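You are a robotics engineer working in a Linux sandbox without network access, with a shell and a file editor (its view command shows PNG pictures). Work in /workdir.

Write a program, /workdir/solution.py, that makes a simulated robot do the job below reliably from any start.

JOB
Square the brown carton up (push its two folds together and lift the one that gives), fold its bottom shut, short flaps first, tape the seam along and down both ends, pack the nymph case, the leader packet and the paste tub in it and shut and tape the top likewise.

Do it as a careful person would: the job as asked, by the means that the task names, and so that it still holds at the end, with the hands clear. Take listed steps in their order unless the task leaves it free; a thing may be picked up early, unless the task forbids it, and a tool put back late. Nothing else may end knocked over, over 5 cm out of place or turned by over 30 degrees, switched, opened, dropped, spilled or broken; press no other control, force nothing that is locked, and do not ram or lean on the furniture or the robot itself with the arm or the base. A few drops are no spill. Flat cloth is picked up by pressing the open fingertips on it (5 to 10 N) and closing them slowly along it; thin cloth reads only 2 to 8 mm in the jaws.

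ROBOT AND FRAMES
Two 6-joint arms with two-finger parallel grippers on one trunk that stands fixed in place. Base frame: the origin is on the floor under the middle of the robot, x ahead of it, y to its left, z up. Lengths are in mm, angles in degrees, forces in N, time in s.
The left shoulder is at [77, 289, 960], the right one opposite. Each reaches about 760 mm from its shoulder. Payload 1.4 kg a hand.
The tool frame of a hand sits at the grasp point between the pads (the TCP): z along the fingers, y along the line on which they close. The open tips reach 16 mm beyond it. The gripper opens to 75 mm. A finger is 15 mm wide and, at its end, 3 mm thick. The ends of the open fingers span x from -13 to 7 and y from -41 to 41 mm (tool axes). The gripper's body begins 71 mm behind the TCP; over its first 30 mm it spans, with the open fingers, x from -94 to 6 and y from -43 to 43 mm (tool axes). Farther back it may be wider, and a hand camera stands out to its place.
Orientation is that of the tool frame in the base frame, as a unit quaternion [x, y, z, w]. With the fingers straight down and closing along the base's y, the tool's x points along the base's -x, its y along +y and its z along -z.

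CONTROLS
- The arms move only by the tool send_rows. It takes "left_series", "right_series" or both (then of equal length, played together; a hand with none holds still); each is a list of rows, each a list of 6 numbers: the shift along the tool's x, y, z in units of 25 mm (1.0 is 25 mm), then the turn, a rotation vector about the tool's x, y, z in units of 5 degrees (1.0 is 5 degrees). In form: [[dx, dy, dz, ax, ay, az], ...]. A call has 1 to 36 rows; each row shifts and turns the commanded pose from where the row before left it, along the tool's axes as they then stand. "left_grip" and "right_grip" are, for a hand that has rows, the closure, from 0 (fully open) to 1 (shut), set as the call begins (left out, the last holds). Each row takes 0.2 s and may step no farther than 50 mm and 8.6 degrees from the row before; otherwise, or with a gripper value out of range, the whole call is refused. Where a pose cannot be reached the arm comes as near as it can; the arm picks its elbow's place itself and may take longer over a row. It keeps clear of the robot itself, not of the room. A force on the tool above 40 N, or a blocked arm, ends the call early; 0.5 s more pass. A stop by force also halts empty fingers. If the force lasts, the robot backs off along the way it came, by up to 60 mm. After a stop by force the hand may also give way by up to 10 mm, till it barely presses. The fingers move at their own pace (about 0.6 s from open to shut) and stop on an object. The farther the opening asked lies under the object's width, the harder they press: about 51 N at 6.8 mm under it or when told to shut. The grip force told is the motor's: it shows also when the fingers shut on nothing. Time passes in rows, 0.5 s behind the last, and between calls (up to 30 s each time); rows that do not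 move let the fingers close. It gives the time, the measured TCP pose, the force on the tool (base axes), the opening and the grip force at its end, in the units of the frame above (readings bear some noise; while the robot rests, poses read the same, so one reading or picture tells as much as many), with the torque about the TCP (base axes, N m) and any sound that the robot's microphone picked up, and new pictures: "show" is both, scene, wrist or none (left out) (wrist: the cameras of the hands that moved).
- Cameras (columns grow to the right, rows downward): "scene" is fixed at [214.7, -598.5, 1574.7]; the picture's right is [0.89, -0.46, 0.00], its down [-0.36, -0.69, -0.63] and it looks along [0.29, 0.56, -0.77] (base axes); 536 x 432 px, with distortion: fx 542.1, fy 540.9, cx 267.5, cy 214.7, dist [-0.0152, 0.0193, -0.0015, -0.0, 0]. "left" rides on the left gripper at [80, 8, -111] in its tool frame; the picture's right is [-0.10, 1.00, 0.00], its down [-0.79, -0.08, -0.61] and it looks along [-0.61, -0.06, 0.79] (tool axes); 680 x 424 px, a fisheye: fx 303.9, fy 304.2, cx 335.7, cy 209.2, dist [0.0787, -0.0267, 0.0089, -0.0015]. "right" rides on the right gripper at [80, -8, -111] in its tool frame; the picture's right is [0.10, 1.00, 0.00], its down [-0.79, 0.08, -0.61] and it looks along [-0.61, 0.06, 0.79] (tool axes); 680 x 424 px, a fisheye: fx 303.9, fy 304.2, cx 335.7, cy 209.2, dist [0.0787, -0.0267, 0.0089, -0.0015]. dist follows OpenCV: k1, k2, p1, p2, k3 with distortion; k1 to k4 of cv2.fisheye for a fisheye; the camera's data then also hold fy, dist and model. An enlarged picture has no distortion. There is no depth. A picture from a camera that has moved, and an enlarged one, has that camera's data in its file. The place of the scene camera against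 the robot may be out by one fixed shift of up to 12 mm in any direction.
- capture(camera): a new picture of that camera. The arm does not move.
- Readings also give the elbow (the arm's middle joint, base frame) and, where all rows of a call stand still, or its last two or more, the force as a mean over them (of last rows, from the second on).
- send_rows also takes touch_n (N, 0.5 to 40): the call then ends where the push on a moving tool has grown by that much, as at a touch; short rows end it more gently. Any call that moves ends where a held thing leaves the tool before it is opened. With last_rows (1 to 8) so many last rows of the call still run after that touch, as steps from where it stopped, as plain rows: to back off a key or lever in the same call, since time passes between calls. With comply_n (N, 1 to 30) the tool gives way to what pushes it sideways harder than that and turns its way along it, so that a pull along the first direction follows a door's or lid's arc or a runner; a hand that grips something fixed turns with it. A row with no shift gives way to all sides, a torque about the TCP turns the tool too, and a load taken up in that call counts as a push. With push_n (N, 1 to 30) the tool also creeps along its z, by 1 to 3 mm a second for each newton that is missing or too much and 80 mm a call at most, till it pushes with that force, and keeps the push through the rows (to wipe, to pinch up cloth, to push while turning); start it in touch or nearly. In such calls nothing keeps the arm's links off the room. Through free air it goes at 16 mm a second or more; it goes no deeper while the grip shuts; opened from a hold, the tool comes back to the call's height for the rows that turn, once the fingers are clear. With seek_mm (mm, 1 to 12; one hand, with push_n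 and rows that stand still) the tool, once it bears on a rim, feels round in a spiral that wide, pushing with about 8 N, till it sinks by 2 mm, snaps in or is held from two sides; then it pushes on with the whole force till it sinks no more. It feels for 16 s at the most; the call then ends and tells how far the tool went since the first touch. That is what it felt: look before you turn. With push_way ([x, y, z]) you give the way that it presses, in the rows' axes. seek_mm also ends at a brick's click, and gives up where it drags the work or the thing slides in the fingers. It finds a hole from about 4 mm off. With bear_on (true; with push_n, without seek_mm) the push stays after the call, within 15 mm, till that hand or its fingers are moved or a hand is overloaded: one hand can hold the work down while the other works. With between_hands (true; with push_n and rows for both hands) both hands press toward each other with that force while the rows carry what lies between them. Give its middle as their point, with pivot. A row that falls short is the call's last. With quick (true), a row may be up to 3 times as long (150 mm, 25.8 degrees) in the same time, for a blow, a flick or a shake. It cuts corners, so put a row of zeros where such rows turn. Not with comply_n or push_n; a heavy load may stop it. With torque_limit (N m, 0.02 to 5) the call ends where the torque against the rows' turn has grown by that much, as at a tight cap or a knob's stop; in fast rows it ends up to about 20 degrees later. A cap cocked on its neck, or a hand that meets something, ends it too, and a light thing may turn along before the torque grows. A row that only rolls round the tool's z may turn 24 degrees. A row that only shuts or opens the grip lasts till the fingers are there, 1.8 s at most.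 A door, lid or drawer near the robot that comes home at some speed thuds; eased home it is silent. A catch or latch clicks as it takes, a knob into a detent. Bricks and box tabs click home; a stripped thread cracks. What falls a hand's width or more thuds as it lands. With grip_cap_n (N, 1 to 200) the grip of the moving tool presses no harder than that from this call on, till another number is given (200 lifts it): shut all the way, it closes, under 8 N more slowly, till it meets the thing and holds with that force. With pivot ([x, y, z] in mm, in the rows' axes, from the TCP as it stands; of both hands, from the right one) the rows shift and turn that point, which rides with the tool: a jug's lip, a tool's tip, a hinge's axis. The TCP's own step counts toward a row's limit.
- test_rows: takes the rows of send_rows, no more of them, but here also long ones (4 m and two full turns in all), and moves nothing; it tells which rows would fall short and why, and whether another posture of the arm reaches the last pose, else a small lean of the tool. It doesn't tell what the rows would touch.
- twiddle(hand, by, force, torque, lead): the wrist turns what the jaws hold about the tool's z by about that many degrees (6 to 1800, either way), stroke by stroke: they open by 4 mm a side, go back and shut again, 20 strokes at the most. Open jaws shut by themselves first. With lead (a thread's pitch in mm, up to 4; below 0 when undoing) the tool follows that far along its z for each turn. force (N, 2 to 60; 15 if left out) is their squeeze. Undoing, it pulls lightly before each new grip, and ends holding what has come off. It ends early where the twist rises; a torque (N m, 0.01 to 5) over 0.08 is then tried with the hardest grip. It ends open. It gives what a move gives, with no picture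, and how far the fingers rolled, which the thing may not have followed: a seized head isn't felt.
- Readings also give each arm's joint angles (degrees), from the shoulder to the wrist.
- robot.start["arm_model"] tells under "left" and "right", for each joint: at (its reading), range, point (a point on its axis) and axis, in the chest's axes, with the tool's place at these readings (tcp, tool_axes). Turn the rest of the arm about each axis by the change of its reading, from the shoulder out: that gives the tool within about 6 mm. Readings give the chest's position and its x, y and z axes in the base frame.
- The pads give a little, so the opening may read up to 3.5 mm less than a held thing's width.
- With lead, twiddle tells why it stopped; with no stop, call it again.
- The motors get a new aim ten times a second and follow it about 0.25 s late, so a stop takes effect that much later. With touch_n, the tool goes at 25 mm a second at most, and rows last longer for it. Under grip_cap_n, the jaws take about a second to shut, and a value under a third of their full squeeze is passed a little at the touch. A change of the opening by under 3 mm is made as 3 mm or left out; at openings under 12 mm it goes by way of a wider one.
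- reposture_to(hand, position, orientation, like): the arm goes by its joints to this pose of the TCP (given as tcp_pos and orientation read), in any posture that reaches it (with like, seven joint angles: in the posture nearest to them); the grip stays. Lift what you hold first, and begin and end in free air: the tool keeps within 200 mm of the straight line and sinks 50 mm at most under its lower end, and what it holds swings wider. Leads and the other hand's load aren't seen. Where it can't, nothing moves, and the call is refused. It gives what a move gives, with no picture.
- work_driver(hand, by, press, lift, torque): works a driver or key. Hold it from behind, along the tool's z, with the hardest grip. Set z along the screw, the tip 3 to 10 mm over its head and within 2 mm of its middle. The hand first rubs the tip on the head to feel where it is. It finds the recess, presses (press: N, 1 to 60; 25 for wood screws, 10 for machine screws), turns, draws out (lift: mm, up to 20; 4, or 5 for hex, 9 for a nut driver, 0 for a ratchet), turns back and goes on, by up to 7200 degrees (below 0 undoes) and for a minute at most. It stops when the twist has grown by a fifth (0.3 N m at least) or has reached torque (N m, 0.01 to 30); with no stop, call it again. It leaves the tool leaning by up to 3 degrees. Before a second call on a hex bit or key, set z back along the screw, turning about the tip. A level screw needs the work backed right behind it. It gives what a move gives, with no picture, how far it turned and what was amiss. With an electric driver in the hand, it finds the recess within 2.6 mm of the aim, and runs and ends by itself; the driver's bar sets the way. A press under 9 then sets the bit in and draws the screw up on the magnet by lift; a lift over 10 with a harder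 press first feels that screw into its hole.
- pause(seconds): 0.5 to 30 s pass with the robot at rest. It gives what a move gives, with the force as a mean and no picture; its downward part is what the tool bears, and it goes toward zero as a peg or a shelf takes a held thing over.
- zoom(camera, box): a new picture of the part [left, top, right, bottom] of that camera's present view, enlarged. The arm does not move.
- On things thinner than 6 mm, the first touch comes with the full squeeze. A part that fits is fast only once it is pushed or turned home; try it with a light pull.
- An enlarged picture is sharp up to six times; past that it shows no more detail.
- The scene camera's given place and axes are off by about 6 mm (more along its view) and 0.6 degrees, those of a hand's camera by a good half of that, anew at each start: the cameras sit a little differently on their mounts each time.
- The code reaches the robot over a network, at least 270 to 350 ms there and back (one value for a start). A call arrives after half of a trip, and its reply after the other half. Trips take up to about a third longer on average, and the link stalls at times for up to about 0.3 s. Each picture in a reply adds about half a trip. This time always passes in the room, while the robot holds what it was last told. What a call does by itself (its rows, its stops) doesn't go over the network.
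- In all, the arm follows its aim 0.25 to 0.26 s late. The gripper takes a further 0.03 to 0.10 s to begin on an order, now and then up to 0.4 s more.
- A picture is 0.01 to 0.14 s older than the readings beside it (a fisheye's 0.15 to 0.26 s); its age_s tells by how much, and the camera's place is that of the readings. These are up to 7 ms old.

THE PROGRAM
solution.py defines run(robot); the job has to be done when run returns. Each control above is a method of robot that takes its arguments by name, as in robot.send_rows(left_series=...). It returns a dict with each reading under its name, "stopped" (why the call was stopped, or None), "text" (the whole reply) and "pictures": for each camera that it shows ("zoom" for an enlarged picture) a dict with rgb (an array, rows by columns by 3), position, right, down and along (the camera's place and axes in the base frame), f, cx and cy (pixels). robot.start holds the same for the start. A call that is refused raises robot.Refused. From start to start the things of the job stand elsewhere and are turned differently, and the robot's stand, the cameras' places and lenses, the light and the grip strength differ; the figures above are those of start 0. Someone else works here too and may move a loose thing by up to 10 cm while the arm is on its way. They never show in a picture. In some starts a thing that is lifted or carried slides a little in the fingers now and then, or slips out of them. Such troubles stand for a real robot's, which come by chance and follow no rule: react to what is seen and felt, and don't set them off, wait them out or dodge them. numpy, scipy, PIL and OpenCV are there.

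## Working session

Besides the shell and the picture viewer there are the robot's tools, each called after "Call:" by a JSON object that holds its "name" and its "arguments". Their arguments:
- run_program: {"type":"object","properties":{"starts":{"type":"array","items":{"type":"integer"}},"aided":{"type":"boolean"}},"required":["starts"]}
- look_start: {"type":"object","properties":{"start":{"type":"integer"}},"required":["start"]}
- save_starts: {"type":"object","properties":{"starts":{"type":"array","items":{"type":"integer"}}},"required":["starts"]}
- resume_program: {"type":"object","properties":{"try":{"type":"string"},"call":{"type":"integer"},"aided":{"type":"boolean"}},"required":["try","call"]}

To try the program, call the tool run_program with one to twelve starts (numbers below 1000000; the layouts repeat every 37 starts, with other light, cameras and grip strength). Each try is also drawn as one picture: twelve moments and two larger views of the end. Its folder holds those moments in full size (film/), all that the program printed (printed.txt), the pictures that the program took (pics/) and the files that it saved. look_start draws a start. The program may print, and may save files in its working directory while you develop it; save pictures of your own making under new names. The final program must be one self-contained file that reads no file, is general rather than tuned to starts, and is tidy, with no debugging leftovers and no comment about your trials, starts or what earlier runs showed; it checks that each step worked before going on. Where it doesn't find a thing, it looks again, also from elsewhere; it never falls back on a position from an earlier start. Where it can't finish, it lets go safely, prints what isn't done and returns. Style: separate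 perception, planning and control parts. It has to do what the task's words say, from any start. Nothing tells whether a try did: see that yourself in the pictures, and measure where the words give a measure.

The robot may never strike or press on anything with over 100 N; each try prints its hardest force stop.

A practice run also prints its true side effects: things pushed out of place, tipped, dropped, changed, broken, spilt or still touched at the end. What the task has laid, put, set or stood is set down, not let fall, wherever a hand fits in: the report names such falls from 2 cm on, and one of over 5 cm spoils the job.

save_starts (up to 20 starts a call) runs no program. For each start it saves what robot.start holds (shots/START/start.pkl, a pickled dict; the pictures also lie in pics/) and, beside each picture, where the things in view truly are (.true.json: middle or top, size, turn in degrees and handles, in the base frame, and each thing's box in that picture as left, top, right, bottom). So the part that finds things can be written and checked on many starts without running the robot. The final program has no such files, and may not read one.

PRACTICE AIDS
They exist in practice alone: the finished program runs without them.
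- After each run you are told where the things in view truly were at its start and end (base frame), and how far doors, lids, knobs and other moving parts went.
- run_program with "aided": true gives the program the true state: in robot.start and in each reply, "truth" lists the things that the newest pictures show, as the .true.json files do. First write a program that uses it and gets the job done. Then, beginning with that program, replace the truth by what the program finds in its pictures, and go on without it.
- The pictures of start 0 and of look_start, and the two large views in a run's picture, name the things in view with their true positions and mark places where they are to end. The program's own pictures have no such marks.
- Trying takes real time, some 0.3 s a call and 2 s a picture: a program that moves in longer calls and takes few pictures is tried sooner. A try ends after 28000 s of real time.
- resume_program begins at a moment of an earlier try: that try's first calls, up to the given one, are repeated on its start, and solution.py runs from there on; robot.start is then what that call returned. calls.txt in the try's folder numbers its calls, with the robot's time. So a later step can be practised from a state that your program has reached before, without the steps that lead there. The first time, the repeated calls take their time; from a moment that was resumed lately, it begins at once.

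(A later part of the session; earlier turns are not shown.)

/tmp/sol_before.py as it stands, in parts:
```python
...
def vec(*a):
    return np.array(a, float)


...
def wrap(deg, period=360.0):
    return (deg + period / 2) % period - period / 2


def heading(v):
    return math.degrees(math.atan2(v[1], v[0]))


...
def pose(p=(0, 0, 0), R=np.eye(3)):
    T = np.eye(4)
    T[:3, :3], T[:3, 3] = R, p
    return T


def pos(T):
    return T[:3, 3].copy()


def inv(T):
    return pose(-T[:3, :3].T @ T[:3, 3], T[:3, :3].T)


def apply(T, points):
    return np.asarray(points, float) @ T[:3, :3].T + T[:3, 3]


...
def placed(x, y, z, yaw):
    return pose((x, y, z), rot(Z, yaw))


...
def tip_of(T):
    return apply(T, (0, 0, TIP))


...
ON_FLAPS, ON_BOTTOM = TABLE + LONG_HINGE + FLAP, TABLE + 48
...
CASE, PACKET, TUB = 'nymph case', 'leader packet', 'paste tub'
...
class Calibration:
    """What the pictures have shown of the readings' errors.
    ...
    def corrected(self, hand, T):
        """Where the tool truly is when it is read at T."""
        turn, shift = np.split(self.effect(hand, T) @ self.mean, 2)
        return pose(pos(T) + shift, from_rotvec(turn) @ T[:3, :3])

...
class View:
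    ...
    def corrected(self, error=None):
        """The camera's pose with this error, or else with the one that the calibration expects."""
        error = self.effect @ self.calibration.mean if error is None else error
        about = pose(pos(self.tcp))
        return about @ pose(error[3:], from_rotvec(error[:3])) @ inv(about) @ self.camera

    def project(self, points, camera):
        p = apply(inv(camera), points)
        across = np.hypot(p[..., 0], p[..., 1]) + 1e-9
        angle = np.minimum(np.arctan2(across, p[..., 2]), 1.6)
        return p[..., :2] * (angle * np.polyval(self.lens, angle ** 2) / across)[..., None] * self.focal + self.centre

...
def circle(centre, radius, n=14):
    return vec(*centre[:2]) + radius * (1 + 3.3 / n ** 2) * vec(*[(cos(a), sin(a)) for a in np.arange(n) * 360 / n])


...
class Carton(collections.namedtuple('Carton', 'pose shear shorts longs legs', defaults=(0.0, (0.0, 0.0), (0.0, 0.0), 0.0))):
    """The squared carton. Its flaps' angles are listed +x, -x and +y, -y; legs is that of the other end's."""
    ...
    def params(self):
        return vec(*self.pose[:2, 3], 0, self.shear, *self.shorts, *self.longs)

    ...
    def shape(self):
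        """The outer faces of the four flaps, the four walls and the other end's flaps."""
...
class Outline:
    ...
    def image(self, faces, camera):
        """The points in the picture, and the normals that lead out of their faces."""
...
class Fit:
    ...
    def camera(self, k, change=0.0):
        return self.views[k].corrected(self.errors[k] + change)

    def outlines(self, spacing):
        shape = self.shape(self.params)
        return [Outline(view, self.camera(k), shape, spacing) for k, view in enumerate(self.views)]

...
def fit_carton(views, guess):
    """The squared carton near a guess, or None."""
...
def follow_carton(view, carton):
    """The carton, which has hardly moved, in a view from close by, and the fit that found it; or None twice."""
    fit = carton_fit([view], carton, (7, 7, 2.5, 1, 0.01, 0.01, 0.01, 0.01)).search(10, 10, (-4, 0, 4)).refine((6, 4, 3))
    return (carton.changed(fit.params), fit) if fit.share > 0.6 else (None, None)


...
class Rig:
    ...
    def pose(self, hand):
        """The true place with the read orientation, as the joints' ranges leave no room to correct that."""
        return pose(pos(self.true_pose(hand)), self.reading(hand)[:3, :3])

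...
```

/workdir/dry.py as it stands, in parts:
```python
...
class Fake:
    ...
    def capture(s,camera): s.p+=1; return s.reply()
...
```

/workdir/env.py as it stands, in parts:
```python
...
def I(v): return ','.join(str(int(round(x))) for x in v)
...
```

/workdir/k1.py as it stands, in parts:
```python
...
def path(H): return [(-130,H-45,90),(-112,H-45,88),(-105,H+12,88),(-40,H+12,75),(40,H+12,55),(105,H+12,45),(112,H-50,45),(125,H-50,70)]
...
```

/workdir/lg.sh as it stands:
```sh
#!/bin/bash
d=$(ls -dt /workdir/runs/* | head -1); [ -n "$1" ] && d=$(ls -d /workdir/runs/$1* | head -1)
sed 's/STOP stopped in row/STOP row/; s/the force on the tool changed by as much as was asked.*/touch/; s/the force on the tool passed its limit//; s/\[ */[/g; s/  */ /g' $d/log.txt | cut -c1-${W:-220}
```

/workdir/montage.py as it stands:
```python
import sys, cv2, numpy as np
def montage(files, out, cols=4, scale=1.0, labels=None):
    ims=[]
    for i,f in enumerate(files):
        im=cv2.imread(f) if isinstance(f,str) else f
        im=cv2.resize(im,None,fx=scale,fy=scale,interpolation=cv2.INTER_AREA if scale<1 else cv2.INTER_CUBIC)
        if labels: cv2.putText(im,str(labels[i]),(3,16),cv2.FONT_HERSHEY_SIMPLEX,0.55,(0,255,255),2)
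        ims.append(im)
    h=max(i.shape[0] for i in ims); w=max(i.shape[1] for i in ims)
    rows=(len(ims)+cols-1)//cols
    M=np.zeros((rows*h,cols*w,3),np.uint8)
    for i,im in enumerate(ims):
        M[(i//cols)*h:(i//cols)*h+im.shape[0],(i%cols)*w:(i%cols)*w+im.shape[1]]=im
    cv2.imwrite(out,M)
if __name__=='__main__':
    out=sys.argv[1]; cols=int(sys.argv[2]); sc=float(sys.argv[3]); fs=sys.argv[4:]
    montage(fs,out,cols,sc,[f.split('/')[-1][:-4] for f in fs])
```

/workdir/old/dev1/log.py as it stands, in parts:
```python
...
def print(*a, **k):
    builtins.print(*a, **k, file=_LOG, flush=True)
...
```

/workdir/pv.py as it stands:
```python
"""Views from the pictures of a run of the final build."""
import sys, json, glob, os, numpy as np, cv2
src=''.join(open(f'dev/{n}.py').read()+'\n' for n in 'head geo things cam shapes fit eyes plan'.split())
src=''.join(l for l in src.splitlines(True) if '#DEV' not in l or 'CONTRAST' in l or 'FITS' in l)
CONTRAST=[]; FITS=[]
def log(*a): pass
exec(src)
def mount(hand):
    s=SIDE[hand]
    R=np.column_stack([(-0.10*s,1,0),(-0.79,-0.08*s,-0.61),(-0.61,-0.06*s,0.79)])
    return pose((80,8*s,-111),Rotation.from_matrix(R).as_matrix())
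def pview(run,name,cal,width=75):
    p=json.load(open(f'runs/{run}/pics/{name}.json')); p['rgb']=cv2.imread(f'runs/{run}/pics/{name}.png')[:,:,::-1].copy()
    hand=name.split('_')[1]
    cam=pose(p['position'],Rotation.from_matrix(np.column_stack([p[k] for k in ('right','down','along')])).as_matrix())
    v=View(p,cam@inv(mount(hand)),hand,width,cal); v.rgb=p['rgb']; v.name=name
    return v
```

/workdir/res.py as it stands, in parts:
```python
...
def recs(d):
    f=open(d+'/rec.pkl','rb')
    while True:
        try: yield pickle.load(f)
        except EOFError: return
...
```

```bash
cd /workdir && P=runs/098_start221/pics; ls $P | grep png | sed -n 62,90p | tr '\n' ' '; python3 montage.py view/a.png 3 0.75 $P/426_right.png $P/429_right.png $P/433_right.png $P/443_right.png $P/454_right.png $P/471_right.png $P/482_right.png $P/494_right.png $P/493_left.png $P/510_right.png $P/600_left.png $P/601_right.png; grep -n "STOWAGE" -B3 -A12 dev/plan.py | sed -n 1,60p
```

```text
319_right.png 322_right.png 324_right.png 326_right.png 328_right.png 330_right.png 333_right.png 337_right.png 339_right.png 360_left.png 361_right.png 363_left.png 374_left.png 375_right.png 388_left.png 389_right.png 399_left.png 400_right.png 403_right.png 407_right.png 417_right.png 425_left.png 426_right.png 429_right.png 433_right.png 443_right.png 453_left.png 454_right.png 457_right.png 288-# the contents
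289-
290-# name: (grasp point off the middle, y of the fingers in the carton, side of the camera, z of the foot)
291:STOWAGE = {CASE: (34, 42, 1, -44), PACKET: (16, -43, -1, -17), TUB: (0, 43, 1, -17)}
292-GRIP_DEPTH = 16.0
293-GRASP_REACH = 470.0
294-
295-
296-def item_grasps(name, offset):
297-    """Upright grasps across an item, in its frame."""
298-    tip = vec(-offset, 0, SIZE[name][2] / 2 - GRIP_DEPTH)
299-    return [pose(R=rot(Z, a)) @ tip_at(tip, DOWN) for a in range(0, 360, 15 if name == TUB else 180)]
300-
301-
302-def item_grasp(name, A, offset):
303-    """The grasp that suits the right arm best, or None if the item is out of its reach."""
--
348-
349-def stowing_pose(name, C, z):
350-    """The right hand over an item's place in the carton, with its fingertips at height z."""
351:    _, y, camera, _ = STOWAGE[name]
352-    y *= np.interp(z, (30, 150), (1, 0.6))
353-    return reachable('right', C @ tip_at(vec(0, y, z), leaning(0, 0, 90 * camera)), 3)
354-
355-
356-def footprint(T, size):
357-    """Points that cover a thing's outline on the table."""
358-    grid = [np.linspace(-s / 2, s / 2, int(s / 20) + 2) for s in size[:2]]
359-    return apply(T, [(x, y, 0) for x in grid[0] for y in grid[1]])[:, :2]
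360-
361-
362-def distance(a, b):
363-    return float(np.sqrt(((a[:, None] - b[None]) ** 2).sum(2).min()))
```

View /workdir/view/a.png

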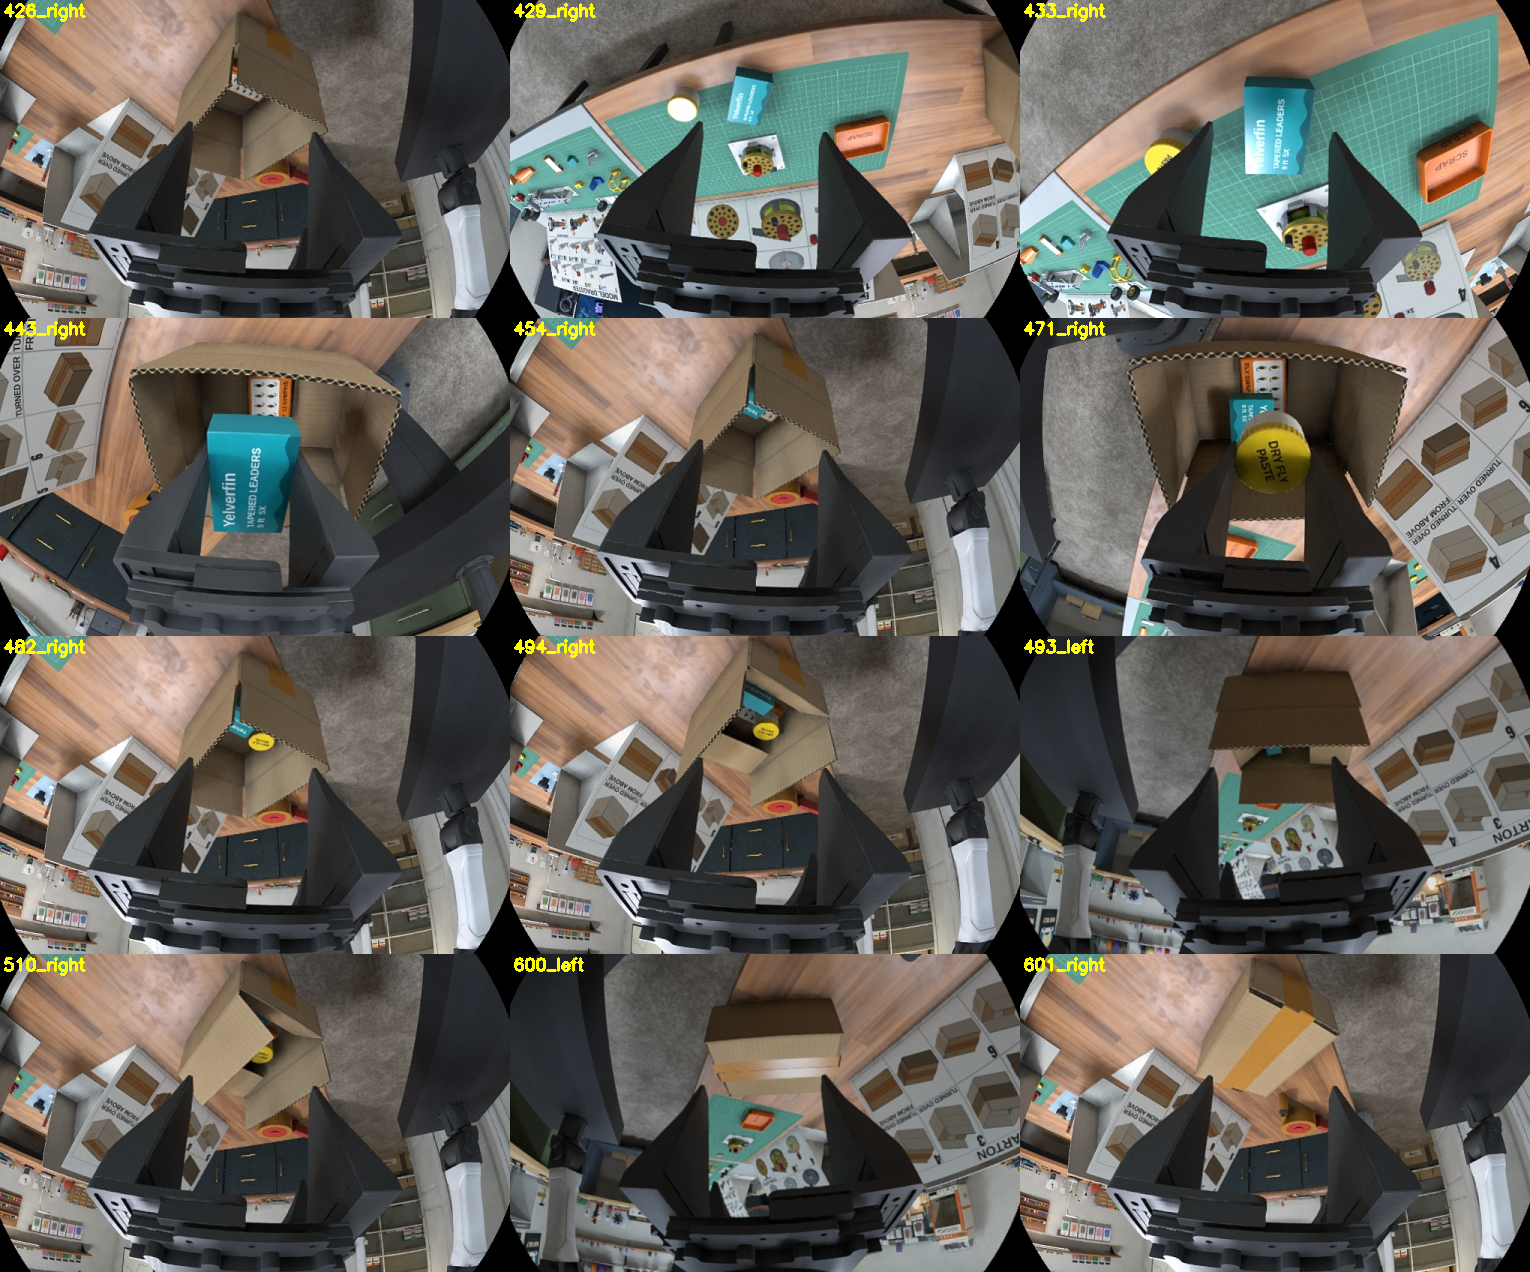

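```bash
cd /workdir && cat dev/log.py | head -80; cat env.py; grep -n "def short_pose" -B2 -A16 dev/plan.py; grep -n "def leaning" -A8 dev/plan.py
```

```text
import builtins, pickle, traceback
np.set_printoptions(precision=1, suppress=True, linewidth=200)
_LOG = open('log.txt', 'w'); _REC = open('rec.pkl', 'wb'); SEEN=[]; _N=[0]; FITS=[]; CONTRAST=[]
def log(*a,**k): builtins.print(*a, file=_LOG, flush=True,**k)
def I(v): return ','.join(str(int(round(x))) for x in v)
def dump(*a): pickle.dump(a,_REC); _REC.flush()
def trace(g, hands):
    import sys
    r = g.last; s = ''; f=sys._getframe(1)
    while f.f_locals.get('self') is g: f=f.f_back
    dump('move',dict(g.sent),{k:v for k,v in r.items() if k not in('pictures','text','truth')},f.f_code.co_name,f.f_lineno,dict(g.trim))
    for h in hands:
        P, A = g.pose(h), g.aim(h)
        s += f" {h[0]} {I(pos(P))} d{I(pos(P)-pos(A))} r{I(rotvec(P@inv(A)))} F{I(r[h+'_force'])} w{g.width(h):.0f} m{joints(h,g.sent[h])[1]:.0f}"
    st = str(r['stopped'] or '')
    st = ('touch' if 'changed by as much' in st else '!STOP '+st[:110]) if st else ''
    extra = ['!'+l[:12]+l[-90:] for l in r['text'].split('\n') if any(k in l for k in ('fell short', 'falls short', 'out of reach'))]
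    log(f"#{r['clock']:.0f} {f.f_code.co_name}{s} {st} {' '.join(extra)[:150]} {r.get('heard','')}")
def spy_view(g,hand,reply):
    T={t['name']:t for t in reply.get('truth',[])}; SEEN.append(T); _N[0]=g
    dump('view',hand,g.reading(hand),g.width(hand),T,g.last['clock'],{h:g.reading(h) for h in HANDS})
def merged(views):
    T={}
    for v in views: T.update(SEEN[v.id])
    return T
def record(fn,views,args,res):
    dump('call',fn,[v.id for v in views],args,tuple(res) if isinstance(res,tuple) else res)
    log('  >',fn,args[0] if fn=='find_item' else '',show(res)); return res
def show(r):
    if r is None: return 'None'
    if isinstance(r,tuple): return show(r[0])+f' sh{r[1]:.0f} S{I(r[2])} L{I(r[3])}'
    if r.shape==(4,4):
        k=0 if abs(r[2,0])<0.7 else 1
        return I(pos(r))+f' yaw{heading(r[:3,k]):.0f}'
    return I(r)
def true_flat(views):
    T=merged(views)
    if 'brown carton' in T:
        t=T['brown carton']; return placed(*t['centre'][:2],TABLE,t['yaw']+90)@pose((0,-70,0))
    for n,y in (('brown carton back wall',-70),('brown carton left wall',100)):
        if n in T:
            t=T[n]; return placed(*t['centre'][:2],TABLE,heading(t['axis'])+180)@pose((0,-y,0))
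def true_gun(views,guess):
    t=merged(views).get('red tape gun')
    if t is None and guess is not None:
        r=_N[0].robot.capture(camera='scene'); dump('skip'); t={t['name']:t for t in r.get('truth',[])}.get('red tape gun')
        if t is None: log('  gun not listed'); return guess
    return None if t is None else placed(*t['centre'],t['yaw'])@pose(-GUN_MIDDLE)
def true_item(views,name,guess):
    t=merged(views).get(name)
    if t is None: return None
    yaw=t['yaw']
    if guess is not None: yaw=heading(guess[:3,0])+(0 if name==TUB else wrap(yaw-heading(guess[:3,0]),180))
    return placed(*t['centre'],yaw)
def true_carton(views,guess):
    T={k.replace('brown carton','c'):v for k,v in merged(views).items()}
    ws=[k for k in ('c left wall','c right wall','c back wall') if k in T]
    if not ws: return None
    w=T[ws[0]]['now']; w=180-w if 'back' in ws[0] else w
    if w<45: return None
    loc={'c':(70*cos(w),72*sin(w),0),'c back wall':(-70*cos(w),-72*sin(w),0),'c left wall':(102,0,0),'c right wall':(-102,0,0)}
    ks=[k for k in loc if k in T]
    if len(ks)<2: return None
    A=np.array([loc[k] for k in ks],float); B=np.array([T[k]['centre'] for k in ks])
    R=Rotation.align_vectors(np.vstack([B-B.mean(0),150*vec(*T[ws[0]]['axis'])]),np.vstack([A-A.mean(0),150*Z]))[0].as_matrix()
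    K=pose(B.mean(0)-R@A.mean(0),R); e='bottom'; sh=90-w; names=('left','right')
    if K[:3,2]@guess.pose[:3,2]<0: K=K@pose(R=rot(Y,180)); e='top'; sh=-sh; names=names[::-1]
    f=lambda n,d: T.get(f'c {n} {e} flap',{'now':d})['now']
    tilt=np.linalg.norm(rotvec(rot(Z,-heading((K[:3,:3]@guess.pose[:3,:3].T)[:,0]))@K[:3,:3]@guess.pose[:3,:3].T))
    if tilt>3: log('  ! tilt',round(tilt))
    if tilt>25: return None
    return Carton(K,sh,tuple(f(n,d) for n,d in zip(names,guess.shorts)),tuple(f(n,d) for n,d in zip(('front','back'),guess.longs)),guess.legs)
def true_roller(view,carton,guess):
    g=_N[0]; t=SEEN[view.id].get('red tape gun')
    if t is None:
        r=g.robot.capture(camera='left'); dump('skip'); t={t['name']:t for t in r.get('truth',[])}.get('red tape gun')
    if t is None: return None
    U=g.pose('left')@inv(TAPING_GRASP)
    a=unit(apply(U,(-235.5,33.5,0))-apply(U,GUN_MIDDLE)); b=unit(vec(*t['handles'][0])-vec(*t['centre']))
    R=from_rotvec(np.degrees(np.cross(a,b)))@U[:3,:3]
import os,glob,pickle,sys
from res import recs
_src=''.join(open(f'/workdir/dev/{n}.py').read()+'\n' for n in ('geo','things','plan'))
exec(_src)
np.set_printoptions(precision=1, suppress=True, linewidth=200)
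def I(v): return ','.join(str(int(round(x))) for x in v)
def rundir(r): return sorted(glob.glob(f'/workdir/runs/{r}*'))[0]
def rpose(r,h): return pose(r[h+'_tcp_pos'],Rotation.from_quat(r[h+'_orientation']).as_matrix())
132-
133-
134:def short_pose(hand, C, angle, force=0.0, lift=0.0):
135-    """Fingertips on the outside of a short flap that is folded by this angle."""
136-    lean = np.interp(angle, (80, 125, 160), (-10, -5, -4 if hand == 'left' else 4))
137-    R = rot(Z, 180 * (hand == 'right')) @ leaning(lean, np.interp(angle, (80, 130), (-25, -22)), 90)
138-    out = SIDE[hand] * X
139-    along, normal = Z * cos(angle) - out * sin(angle), out * cos(angle) + Z * sin(angle)
140-    tip = out * HALF_LONG + Z * (SHORT_HINGE + lift) + 43 * along + 8.5 * normal
141-    T = reachable(hand, C @ tip_at(tip, R), 8)
142-    return pressing(hand, T, -force * C[:3, :3] @ normal)
143-
144-
145-def ramp(C, side, slope, y, z, x, roll):
146-    """The right fingers' sloping backs laid across the carton, with their tips on this side."""
147-    back = unit(vec(0, -side, math.tan(math.radians(slope))))
148-    R = rot(back, roll) @ frame(back, Z) @ frame(vec(-cos(39), 0, -sin(39)), -Z).T
149-    return C @ pose(vec(x, side * y, z) - R @ vec(-10, 0, TIP), R)
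150-
11:def leaning(toward_x, toward_y, camera=180.0):
12-    """Fingers that point down and lean toward x and y; the camera rides at this heading."""
13-    return from_rotvec(vec(toward_y, -toward_x, 0)) @ rot(Z, camera - 180) @ DOWN
14-
15-
16-def margin(hand, *poses):
17-    return min(joints(hand, T)[1] for T in poses)
18-
19-
```

```bash
cd /workdir && cat dev/rig.py
```

```text
# ---------------------------------------------------------------- control: moving the arms

class Stuck(Exception):
    """A step could not be done."""


class Dropped(Stuck):
    """A thing has left the fingers."""


class RanOff(Stuck):
    """A tool has left the face that it pressed on."""


def shortfalls(reply):
    """For each hand that could not follow: the row at which the call ended, and how much of it is missing."""
    found = {key.split()[0]: re.search(r'row (\d+).*?short by ([\d.]+) mm and ([\d.]+)', str(value))
             for key, value in reply.items() if 'out of reach' in key}
    return {hand: (int(m[1]), np.hypot(float(m[2]), float(m[3]))) for hand, m in found.items() if m}


class Rig:
    """Moves the arms along paths of absolute poses, trimmed for the sag of the soft joints."""

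    def __init__(self, robot):
        self.robot = robot
        self.last = robot.start
        self.calibration = Calibration()
        self.sent = {h: self.reading(h) for h in HANDS}
        self.trim = {h: np.eye(4) for h in HANDS}
        self.unsure = set()
        self.heard = ''

    def reading(self, hand):
        R = Rotation.from_quat(self.last[hand + '_orientation']).as_matrix()
        return pose(self.last[hand + '_tcp_pos'], R)

    def true_pose(self, hand):
        return self.calibration.corrected(hand, self.reading(hand))

    def pose(self, hand):
        """The true place with the read orientation, as the joints' ranges leave no room to correct that."""
        return pose(pos(self.true_pose(hand)), self.reading(hand)[:3, :3])

    def width(self, hand):
        return self.last[hand + '_gripper_width']

    def tip(self, hand, T):
        """Where the fingertips are in the frame T."""
        return apply(inv(T), tip_of(self.pose(hand)))

    def misread(self, hand, T):
        return pos(self.calibration.corrected(hand, T)) - pos(T)

    def misturned(self, hand, T):
        return rotvec(self.calibration.corrected(hand, T) @ inv(T))

    def trimmed(self, hand, T):
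        """The command that brings the hand to a pose, in spite of its sag and the readings' errors."""
        T = shifted(T, -self.misread(hand, shifted(T, -self.misread(hand, T))))
        return pose(pos(T) + pos(self.trim[hand]), self.trim[hand][:3, :3] @ T[:3, :3])

    def aim(self, hand):
        """The pose last asked of the hand."""
        T, trim = self.sent[hand], self.trim[hand]
        T = pose(pos(T) - pos(trim), trim[:3, :3].T @ T[:3, :3])
        return shifted(T, self.misread(hand, T))

    def note(self, reply):
        self.last = reply
        self.heard += str(reply.get('heard', ''))

    def listen(self):
        """The sounds since the last time."""
        heard, self.heard = self.heard, ''
        return heard

    def view(self, hand):
        reply = self.robot.capture(camera=hand)
        spy_view(self, hand, reply)  #DEV
        return View(reply['pictures'][hand], self.reading(hand), hand, self.width(hand), self.calibration)

    def wait(self, seconds):
        self.note(self.robot.pause(seconds=seconds))

    def send(self, paths, grips=None, **options):
        """Plays one row for each commanded pose; returns why it stopped, if it did."""
        args = {h + '_grip': float(g) for h, g in (grips or {}).items()}
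        for hand, path in paths.items():
            steps = [inv(A) @ B for A, B in zip([self.sent[hand]] + path, path)]
            args[hand + '_series'] = [np.r_[pos(S) / 25, rotvec(S) / 5].tolist() for S in steps]
        lag = {h: pos(self.pose(h)) - pos(self.sent[h]) for h in paths}
        self.note(self.robot.send_rows(**args, **options))
        stopped, short = self.last['stopped'], shortfalls(self.last)
        for hand, path in paths.items():
            path = [self.sent[hand]] + path
            if 'is now the measured one' in (stopped or ''):
                self.sent[hand] = self.reading(hand)
            elif stopped:
                fine = [blend(A, B, t) for A, B in zip(path, path[1:]) for t in np.linspace(0, 1, 11)]
                here = shifted(self.pose(hand), -lag[hand])
                self.sent[hand] = min(fine, key=lambda T: np.hypot(*gap(T, here)))
            elif short:
                row, missing = short.get(hand, (max(short.values())[0], 0))
                self.sent[hand] = blend(path[row], path[row - 1], min(1, missing / np.hypot(*gap(*path[row - 1:row + 1])).clip(0.1)))
            else:
                self.sent[hand] = path[-1]
        self.unsure.update(paths if stopped or short else ())
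        trace(self, paths)  #DEV
        arrived = all(np.hypot(*gap(self.sent[h], path[-1])) < 9 for h, path in paths.items())
        return stopped or (None if arrived else 'out of reach')

    def anchor(self, hand):
        """After a stop the command is only estimated; a move to an absolute pose in free air makes it known again."""
        if hand not in self.unsure:
            return
        T = self.aim(hand)
        with contextlib.suppress(self.robot.Refused):
            self.note(self.robot.reposture_to(hand=hand, position=pos(T).tolist(), like=list(self.last[hand + '_joint angles']),
                                              orientation=Rotation.from_matrix(T[:3, :3]).as_quat().tolist()))
            self.sent[hand] = self.reading(hand) if self.last['stopped'] else T
            self.trim[hand] = np.eye(4)
            self.unsure.remove(hand)
            trace(self, [hand])  #DEV

    def follow(self, paths, grips=None, step=35.0, turn=8.0, **options):
        """Moves the hands together through their lists of poses."""
        paths = {h: [self.trimmed(h, T) for T in path] for h, path in paths.items()}
        rows = {h: [] for h in paths}
        before = {h: self.sent[h] for h in paths}
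        for k in range(max(map(len, paths.values()))):
            goal = {h: path[min(k, len(path) - 1)] for h, path in paths.items()}
            gaps = [gap(before[h], goal[h]) for h in paths]
            n = max(1, math.ceil(max(max(d / step, a / turn) for d, a in gaps)))
            for h in paths:
                rows[h] += [blend(before[h], goal[h], (i + 1) / n) for i in range(n)]
            before = goal
        for i in range(0, len(next(iter(rows.values()))), 36):
            stopped = self.send({h: r[i:i + 36] for h, r in rows.items()}, grips, **options)
            if stopped:
                return stopped
        return None

    def move(self, goals, grips=None, **options):
        return self.follow({h: [T] for h, T in goals.items()}, grips, **options)

    def travel(self, goals, grips=None, **options):
        """Moves through free air by the joints, so that none of them runs into its limit."""
        goals = {h: reachable(h, T, 4) for h, T in goals.items()}
        if not self.follow({h: by_joints(h, self.aim(h), T) for h, T in goals.items()}, grips, **options):
            return
        for hand, T in goals.items():
            if gap(self.aim(hand), T)[0] > 25:
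                self.lift(hand, 50)
                self.go(hand, *by_joints(hand, self.aim(hand), T), **options)
                if gap(self.aim(hand), T)[0] > 25:
                    raise Stuck(f'the way of the {hand} hand is blocked')

    def go(self, hand, *path, grip=None, **options):
        return self.follow({hand: list(path)}, None if grip is None else {hand: grip}, **options)

    def nudge(self, hand, v, **options):
        return self.go(hand, shifted(self.aim(hand), v), **options)

    def lift(self, hand, height, **options):
        return self.go(hand, reachable(hand, up(self.aim(hand), height), 4), **options)

    def settle(self, goals, within=2.0, tries=2, **options):
        """Goes to poses in free air and trims the commands till the readings agree."""
        if any(np.hypot(*gap(self.aim(h), T)) > 0.5 for h, T in goals.items()):
            if self.move(goals, **options):
                return False
        for _ in range(tries):
            off = {h: T for h, T in goals.items()
                   if np.hypot(*gap(self.pose(h), T)) > within and np.linalg.norm(self.last[h + '_force']) < 10}
            if not off:
                break
            for h in off:
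                here, sent = self.reading(h), self.sent[h]
                lead = pose(np.clip(pos(sent) - pos(here), -30, 30), sent[:3, :3] @ here[:3, :3].T)
                self.trim[h] = blend(self.trim[h], lead, 0.9)
            self.move(off)
        return True

    def drag(self, paths, force, corrections=0):
        """Draws a thing along under the fingertips; each correction makes up what the readings fall short."""
        self.follow({h: dragging(h, path, force) for h, path in paths.items()}, step=10)
        for _ in range(corrections):
            short = {h: (tip_of(path[-1]) - tip_of(self.pose(h))) * (1, 1, 0) for h, path in paths.items()}
            if max(map(np.linalg.norm, short.values())) > 6:
                self.move({h: shifted(self.aim(h), short[h]) for h in paths}, step=8)
        ends = {h: path[-1] if corrections else shifted(path[-1], (pos(self.pose(h)) - pos(path[-1])) * (1, 1, 0)) for h, path in paths.items()}
        self.follow({h: [up(T, 8), up(T, 90)] for h, T in ends.items()}, step=20)

    def touch(self, hand, v, newtons=3.0):
        """Moves by v at most, till the hand meets something."""
        return bool(self.nudge(hand, v, step=10, touch_n=newtons))

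    def grip(self, hand, closure, newtons=200):
        self.send({hand: [self.sent[hand]]}, {hand: closure}, grip_cap_n=newtons)
        return self.width(hand)

    def pinching(self, hand):
        """Tells whether there is one layer of board between the shut fingers."""
        return 1.0 < self.width(hand) < 2 * BOARD
```

```bash
cd /workdir && cat > st.py <<'E'
from env import *
# contents in the carton's frame and short flap angles, from the recorded truth
for d in sorted(glob.glob('runs/0[6-9]*')):
    if not os.path.exists(d+'/rec.pkl'): continue
    out={}; fl={}; K=None
    for r in recs(d):
        if r[0]!='view': continue
        T=r[4]
        if 'brown carton left wall' in T and 'brown carton right wall' in T:
            a,b=(vec(*T[f'brown carton {s} wall']['centre']) for s in ('left','right'))
            if abs(a[2]-777)<4 and abs(b[2]-777)<4:
                if a[0]>b[0]: a,b=b,a
                K=placed(*(a+b)/2,heading(b-a))
                for n in (CASE,PACKET,TUB):
                    if n in T:
                        p=apply(inv(K),T[n]['centre'])
                        if abs(p[0])<100 and abs(p[1])<70 and p[2]<20:
                            e=(I(p),round(wrap(T[n]['yaw']-heading(b-a)-90,180)))
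                            out.setdefault(n,[e,e])[1]=e
        for n,t in T.items():
            if 'flap' in n and ('left' in n or 'right' in n): fl[n[13]+n.split()[3][0]]=round(t['now'])
    if out: print(d[5:],' | '.join(f'{n[:4]} {a[0]} {a[1] if n!=TUB else ""}'+(f' -> {b[0]}' if a[0]!=b[0] else '') for n,(a,b) in out.items()),fl)
E
OMP_NUM_THREADS=1 python3 st.py
```

```text
074_start10 nymp 0,0,-29 -3 -> 1,2,-30 | lead -3,-29,-2 0 -> -2,-30,-2 | past -1,36,-1  -> 0,37,-2 {'rt': 91, 'rb': 91, 'lb': 90, 'lt': 92}
077_start3 nymp 1,21,-30 2 | lead -8,-3,-3 -1 -> -8,-11,-3 | past 8,51,5  -> 8,52,5 {'lb': 92, 'lt': 84, 'rb': 90, 'rt': 88}
078_start18 nymp 0,17,-30 1 -> 0,17,-31 | lead 1,-21,-3 0 -> 0,-25,-4 | past 1,47,-1  -> 1,47,-2 {'lb': 93, 'rb': 90, 'lt': 93, 'rt': 94}
079_start3 nymp 6,21,-28 1 -> 6,21,-29 | lead 1,-20,-2 -1 -> -3,-20,-2 | past 0,48,0  -> -3,47,0 {'lb': 93, 'lt': 91, 'rb': 90, 'rt': 95}
081_start0 nymp 0,-6,-30 -1 -> -1,-6,-30 | lead 2,-29,-3 1 -> 1,-25,-3 | past -3,42,-1  -> -3,41,-1 {'rb': 95, 'lb': 96, 'rt': 100, 'lt': 105}
085_start10 nymp -4,22,-29 1 -> -2,22,-29 | lead -1,-29,-1 1 -> 1,-29,-2 | past -4,43,0  -> -1,43,0 {'rb': 94, 'lb': 90, 'rt': 94, 'lt': 103}
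086_start40 nymp -5,17,-28 -1 -> -2,21,-29 | lead -1,-30,-2 0 -> 2,-29,-2 | past 1,37,0  -> 6,39,0 {'lb': 90, 'lt': 98, 'rb': 97, 'rt': 95}
086_start54 nymp -5,21,-29 -1 | lead -2,-30,-2 0 -> 0,-29,-2 | past -1,41,-1  -> 3,41,0 {'rt': 94, 'rb': 93, 'lt': 103, 'lb': 90}
086_start55 nymp -4,12,-29 1 -> -3,12,-29 | lead -2,-28,-1 -1 -> 0,-28,-3 | past -1,42,0  -> 3,41,-2 {'lb': 90, 'rb': 97, 'lt': 100, 'rt': 96}
086_start59 nymp -4,19,-30 2 | lead -1,-29,-2 1 {'lb': 96, 'lt': 1, 'rb': 97, 'rt': 0}
087_start1 nymp -2,18,-30 -1 -> -2,21,-31 | lead 2,-29,-3 1 -> 4,-27,-3 | past 1,39,-1  -> 1,39,-2 {'lb': 98, 'rb': 90, 'lt': 104, 'rt': 93}
087_start37 nymp -2,13,-29 0 -> 0,14,-31 | lead -1,-28,-1 0 -> -1,-28,-4 | past 1,42,0  -> 2,41,-2 {'lb': 90, 'rb': 90, 'rt': 99, 'lt': 98}
087_start59 nymp -4,14,-29 0 -> -2,14,-29 | lead -4,-29,-1 2 -> 0,-28,-2 | past 0,39,0  -> 1,39,0 {'lb': 90, 'lt': 102, 'rb': 92, 'rt': 93}
087_start7 nymp -1,20,-30 3 -> 0,21,-30 | lead -4,-30,-3 1 -> -4,-29,-4 | past -4,39,-1  -> -3,39,-2 {'lb': 92, 'lt': 102, 'rb': 91, 'rt': 98}
094_start12 nymp -6,22,-28 -1 -> -5,21,-29 | lead -5,-30,-1 0 -> -4,-29,-2 | past -3,35,0  -> -1,34,0 {'lb': 90, 'lt': 104, 'rb': 93, 'rt': 98}
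094_start14 nymp -4,15,-29 1 -> -4,16,-29 | lead -4,-28,-2 3 -> -2,-29,-3 | past -4,38,10  -> 0,36,-2 {'lb': 90, 'rb': 96, 'lt': 103, 'rt': 97}
094_start23 nymp -4,20,-27 1 -> -2,21,-29 | lead -2,-29,-1 1 -> 0,-29,-2 | past -1,38,0  -> 2,38,0 {'lb': 90, 'lt': 103, 'rb': 95, 'rt': 96}
094_start31 nymp -3,11,-30 3 | lead -2,-29,-3 2 -> -2,-28,-3 | past -1,38,-1  -> -1,37,-2 {'lb': 90, 'lt': 102, 'rb': 90, 'rt': 98}
094_start4 nymp 0,16,-31 0 -> 2,21,-31 | lead 0,-29,-4 1 -> 1,-24,-4 | past 0,40,-2  -> 0,45,-2 {'lb': 94, 'lt': 104, 'rb': 96, 'rt': 97}
094_start5 nymp -7,15,-28 0 {'lb': 91, 'rb': 92, 'lt': 1, 'rt': 0}
094_start71 nymp -2,10,-30 2 -> 0,12,-30 | lead -6,-29,-3 1 -> -7,-26,-3 | past -3,42,-1  -> 1,38,-2 {'lb': 96, 'lt': 104, 'rb': 92, 'rt': 98}
094_start8 nymp -1,12,-30 4 -> -1,13,-30 | lead -2,-28,-3 1 -> -2,-23,-4 | past 0,41,-1  -> -1,41,-2 {'lb': 97, 'lt': 102, 'rb': 90, 'rt': 95}
095_start13 nymp 1,17,-30 2 -> 2,18,-30 | lead 3,-30,-3 0 -> 4,-28,-4 | past 2,44,-1  -> 3,44,-2 {'lb': 97, 'rb': 94, 'rt': 97, 'lt': 98}
095_start15 nymp -1,11,-30 3 -> 0,11,-30 | lead -3,-30,-3 1 -> -3,-27,-4 | past -1,37,-1  -> 0,37,-2 {'lb': 95, 'lt': 104, 'rb': 95, 'rt': 96}
095_start21 nymp -4,17,-25 0 -> -2,18,-29 | lead -5,-28,-1 1 -> -2,-28,-2 | past -2,40,1  -> 1,41,0 {'lb': 90, 'lt': 103, 'rb': 93, 'rt': 100}
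095_start24 nymp -3,13,-28 2 -> -2,16,-30 | lead 1,-29,-2 0 -> 3,-29,-3 | past -2,39,0  -> 0,39,-2 {'lb': 90, 'lt': 102, 'rb': 92, 'rt': 96}
095_start27 nymp -2,18,-30 4 -> -2,21,-31 | lead -3,-29,-3 2 -> -2,-20,-3 | past -1,39,-1  -> 1,45,-2 {'lb': 91, 'rb': 93, 'lt': 102, 'rt': 96}
095_start33 nymp 1,6,-29 0 -> 1,7,-30 | lead -3,-29,-4 0 -> -2,-26,-3 | past 0,40,-2  -> 0,41,-2 {'lb': 95, 'rb': 90, 'rt': 98, 'lt': 104}
095_start9 nymp -1,20,-30 1 -> -1,21,-30 | lead -4,-29,-3 1 -> -4,-29,-4 | past 2,37,-1  -> 3,37,-2 {'lb': 96, 'lt': 103, 'rb': 96, 'rt': 96}
096_start35 nymp 0,20,-30 2 | lead -3,-30,-3 0 -> -3,-29,-3 | past 2,44,-1  -> 1,44,-2 {'rb': 93, 'lb': 95, 'rt': 96, 'lt': 99}
```

```bash
cd /workdir && cat > t221.py <<'E'
from pv import *
np.set_printoptions(precision=1,suppress=True,linewidth=200)
cal=Calibration(); R='098_start221'
def sh(K): return None if K is None else (pos(K.pose).round(1),round(heading(K.pose[:3,0]),1),K.params()[3:].round())
K=Carton(placed(453,19,ON_BOTTOM,31),0,(0,0),(-8,-8),90)
ims=[]
for names,w in ((('388_left','389_right'),75),(('399_left','400_right'),75),(('417_right',),54),(('425_left','426_right'),75),(('443_right',),51),(('453_left','454_right'),75),(('471_right',),44),(('481_left','482_right'),75)):
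    vs=[pview(R,n,cal,w) for n in names]
    if len(vs)>1: K=fit_carton(vs,K); f=FITS[-1]; print(names,sh(K),round(f.share,2))
    else:
        K2,f=follow_carton(vs[0],K); print(names,sh(K2),round(f.share,2),f.errors.round(1),f.expected.round(1),'tip',apply(inv(K2.pose),tip_of(cal.corrected('right',vs[0].tcp))))
        v=vs[0]; im=cv2.resize(v.rgb[:,:,::-1].copy(),None,fx=2,fy=2)
        o=f.outlines(4)[0]; p,_=o.image(f.shape(f.params)[0],f.camera(0))
        for q in p: cv2.circle(im,tuple(int(2*c+1) for c in q),1,(0,255,0),-1)
        for z,c in ((-18,(0,0,255)),(11,(255,0,255))):
            for q in v.project(apply(K2.pose,[(x,y,z) for x in (-27,27) for y in range(-70,71,5)]),f.camera(0)): cv2.circle(im,tuple(int(2*c+1) for c in q),1,c,-1)
        ims.append(im[0:600,250:1100])
cv2.imwrite('view/a.png',np.hstack(ims[1:]))
E
OMP_NUM_THREADS=1 python3 t221.py; sed -n 385,420p runs/098_start221/calls.txt | tr '\n' ';'
```

```text
('388_left', '389_right') (array([450.9,  26.7, 778. ]), 28.9, array([-3., -0.,  1., -2.,  4.])) 0.98
('399_left', '400_right') (array([454.1,  26.9, 778. ]), 29.3, array([-3., -0.,  0., -2.,  1.])) 0.98
('417_right',) (array([450.6,  33.2, 778. ]), 29.6, array([-3., -0.,  0., -2.,  1.])) 0.85 [[-1.7  2.  -1.5  6.9 -7.9 -9.6]] [-1.5  1.2 -1.9  5.4 -4.6 -5.5] tip [  2.9  21.1 150. ]
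('425_left', '426_right') (array([454.3,  25.6, 778. ]), 29.0, array([-3., -0.,  0., -2.,  1.])) 0.99
('443_right',) (array([451.1,  27.1, 778. ]), 29.2, array([-3., -0.,  0., -2.,  1.])) 0.79 [[-1.4  1.4 -1.6  5.8 -6.8 -4.9]] [-1.6  1.1 -1.8  4.1 -6.4 -4.2] tip [  4.9 -25.  150.3]
('453_left', '454_right') (array([454.2,  25.4, 778. ]), 28.9, array([-3., -0.,  0., -3.,  1.])) 0.99
('471_right',) (array([451. ,  30.7, 778. ]), 29.7, array([-3., -0.,  0., -3.,  1.])) 0.92 [[ -2.    2.4  -1.2   6.2  -8.6 -10.5]] [-1.4  1.3 -1.7  4.7 -4.7 -5.2] tip [ -3.8  21.5 145.5]
('481_left', '482_right') (array([454. ,  25.4, 778. ]), 28.9, array([-3., -0.,  0., -2.,  1.])) 0.98
385 904.0 s capture;386 905.5 s send_rows;387 907.1 s send_rows;388 909.4 s send_rows;389 910.9 s send_rows;390 915.0 s send_rows;391 917.5 s send_rows;392 923.4 s send_rows;393 924.5 s send_rows;394 924.9 s capture;395 930.0 s send_rows;396 931.1 s send_rows;397 932.2 s send_rows;398 935.6 s send_rows;399 937.4 s send_rows;400 938.7 s send_rows;401 941.4 s send_rows;402 944.1 s send_rows;403 945.2 s reposture_to;404 945.5 s capture;405 946.1 s capture;406 950.6 s send_rows;407 954.7 s send_rows;408 955.0 s capture;409 958.1 s send_rows;410 959.2 s send_rows;411 960.3 s send_rows;412 960.7 s capture;413 962.1 s send_rows;414 963.7 s send_rows;415 966.3 s send_rows;416 967.8 s send_rows;417 973.5 s send_rows;418 976.0 s send_rows;419 980.2 s send_rows;420 981.5 s send_rows;
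```

View /workdir/view/a.png

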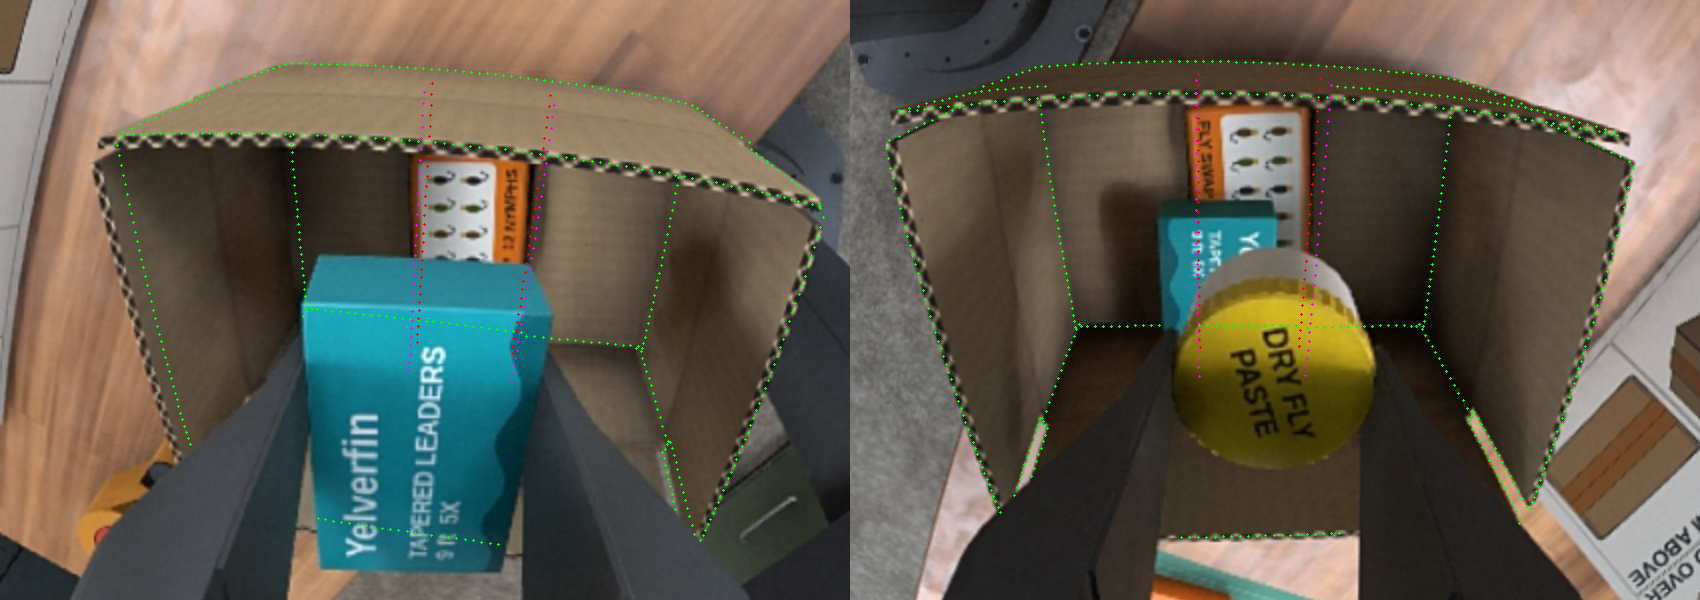

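```bash
cd /workdir && python3 - <<'E'
import os
d='runs/098_start221'
pics=sorted((f[:-4] for f in os.listdir(d+'/pics') if f.endswith('png') and not f.startswith('000')),key=lambda f:int(f.split('_')[0]))
k=0; prev=0
for l in open(d+'/calls.txt'):
    w=l.split(); t=float(w[1]); s=''
    if 'capture' in l: s=pics[k]; k+=1
    if 385<=int(w[0])<=470: print(w[0],round(t-prev,1),w[3][:6],s,end='; ' if not s else '\n')
    prev=t
E
W=200 ./lg.sh 095_start9 | grep -n -B14 "stowed leader" | cut -c1-200; grep -n "def reachable" -A16 dev/plan.py
```

```text
385 0.4 captur 433_right
386 1.5 send_r ; 387 1.6 send_r ; 388 2.3 send_r ; 389 1.5 send_r ; 390 4.1 send_r ; 391 2.5 send_r ; 392 5.9 send_r ; 393 1.1 send_r ; 394 0.4 captur 443_right
395 5.1 send_r ; 396 1.1 send_r ; 397 1.1 send_r ; 398 3.4 send_r ; 399 1.8 send_r ; 400 1.3 send_r ; 401 2.7 send_r ; 402 2.7 send_r ; 403 1.1 repost ; 404 0.3 captur 453_left
405 0.6 captur 454_right
406 4.5 send_r ; 407 4.1 send_r ; 408 0.3 captur 457_right
409 3.1 send_r ; 410 1.1 send_r ; 411 1.1 send_r ; 412 0.4 captur 461_right
413 1.4 send_r ; 414 1.6 send_r ; 415 2.6 send_r ; 416 1.5 send_r ; 417 5.7 send_r ; 418 2.5 send_r ; 419 4.2 send_r ; 420 1.3 send_r ; 421 0.4 captur 471_right
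422 5.0 send_r ; 423 1.1 send_r ; 424 1.1 send_r ; 425 3.2 send_r ; 426 1.8 send_r ; 427 1.3 send_r ; 428 2.6 send_r ; 429 4.3 send_r ; 430 1.0 repost ; 431 0.4 captur 481_left
432 0.5 captur 482_right
433 4.4 send_r ; 434 1.9 send_r ; 435 1.1 send_r ; 436 8.3 send_r ; 437 2.1 send_r ; 438 20.9 pause ; 439 2.9 send_r ; 440 1.6 send_r ; 441 2.6 send_r ; 442 0.3 captur 493_left
443 0.6 captur 494_right
444 6.1 send_r ; 445 1.7 send_r ; 446 1.9 send_r ; 447 1.0 send_r ; 448 1.5 send_r ; 449 1.1 send_r ; 450 1.1 send_r ; 451 4.3 send_r ; 452 2.4 send_r ; 453 3.2 send_r ; 454 5.9 pause ; 455 2.2 send_r ; 456 4.1 send_r ; 457 0.4 captur 509_left
458 0.5 captur 510_right
459 6.0 send_r ; 460 1.3 send_r ; 461 1.1 send_r ; 462 4.6 send_r ; 463 3.3 send_r ; 464 5.9 pause ; 465 2.5 send_r ; 466 4.5 send_r ; 467 0.4 captur 519_left
468 0.5 captur 520_right
469 6.1 send_r ; 470 0.3 captur 522_left
366-#864 pick r 291,-589,803 d1,0,0 r0,0,-1 F0,0,1 w75 m40 
367- > find v72 leader 300,-596,744 yaw133 err -5,0 -0 [393 0.95 0.88]
368-#865 pick r 289,-584,780 d-1,1,0 r0,0,-1 F-1,0,1 w75 m45 
369-#867 pick r 290,-585,758 d0,-1,0 r0,0,-1 F0,0,1 w75 m48 
370-#869 pick r 291,-586,757 d1,-1,-1 r0,0,-1 F-1,1,3 w51 m48 
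371-#871 pick r 291,-587,797 d1,-2,-6 r-1,0,-1 F0,0,-2 w51 m41 
372-#876 carry r 391,-163,817 d-2,-1,-4 r0,0,0 F3,1,-1 w51 m42 
373-#879 carry r 394,-162,938 d1,0,-6 r0,-1,0 F0,0,-1 w51 m16 
374-#885 carry r 399,10,943 d-1,-1,-1 r0,0,-1 F-2,-4,-2 w51 m7 
375-#886 lower r 401,11,944 d1,1,0 r0,0,0 F-4,-4,-1 w51 m6 
376- > follow v73 387,29,778 yaw31 sh-3 S0,0 L-1,-1 err 2,-4 0 f0,-1,-1,0,1 [600 0.90 0.67]
377-#891 lower r 407,-4,861 d0,-1,1 r-1,0,1 F0,0,0 w51 m21 
378-#894 lower r 410,-9,800 d0,-1,1 r0,0,1 F0,0,0 w51 m32 
379-#896 lower r 410,-8,788 d0,0,0 r0,0,1 F0,-1,1 w51 m34 touch 
380:stowed leader packet 0,-43,-6 True
20:def reachable(hand, T, wanted=6.0):
21-    """The pose leant about its fingertips, away from the shoulder, as far as the arm needs."""
22-    axis = np.cross(tip_of(T) - shoulder(hand), Z)
23-    best = T
24-    for lean in range(3, 40, 3):
25-        if margin(hand, best) >= wanted:
26-            break
27-        leant = tip_at(tip_of(T), rot(axis, lean) @ T[:3, :3])
28-        best = max(best, leant, key=lambda P: margin(hand, P))
29-    return best
30-
31-
32-def by_joints(hand, A, B):
33-    """A path on which the joints turn evenly and the tool does not dip below both ends."""
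34-    a, b = joints(hand, A)[0], joints(hand, B)[0]
35-    path = [forward(hand, a + t * (b - a))[0] for t in np.linspace(0, 1, 9)[1:-1]]
36-    low = min(A[2, 3], B[2, 3])
```

```bash
cd /workdir && cat > solution.py <<'E'
def run(robot):
    for k in ('right_tcp_pos', 'right_orientation', 'right_force', 'right_gripper_width', 'stopped'):
        print(k, robot.start.get(k))
    robot.capture(camera='right')
E
```

```text
(no output)
```

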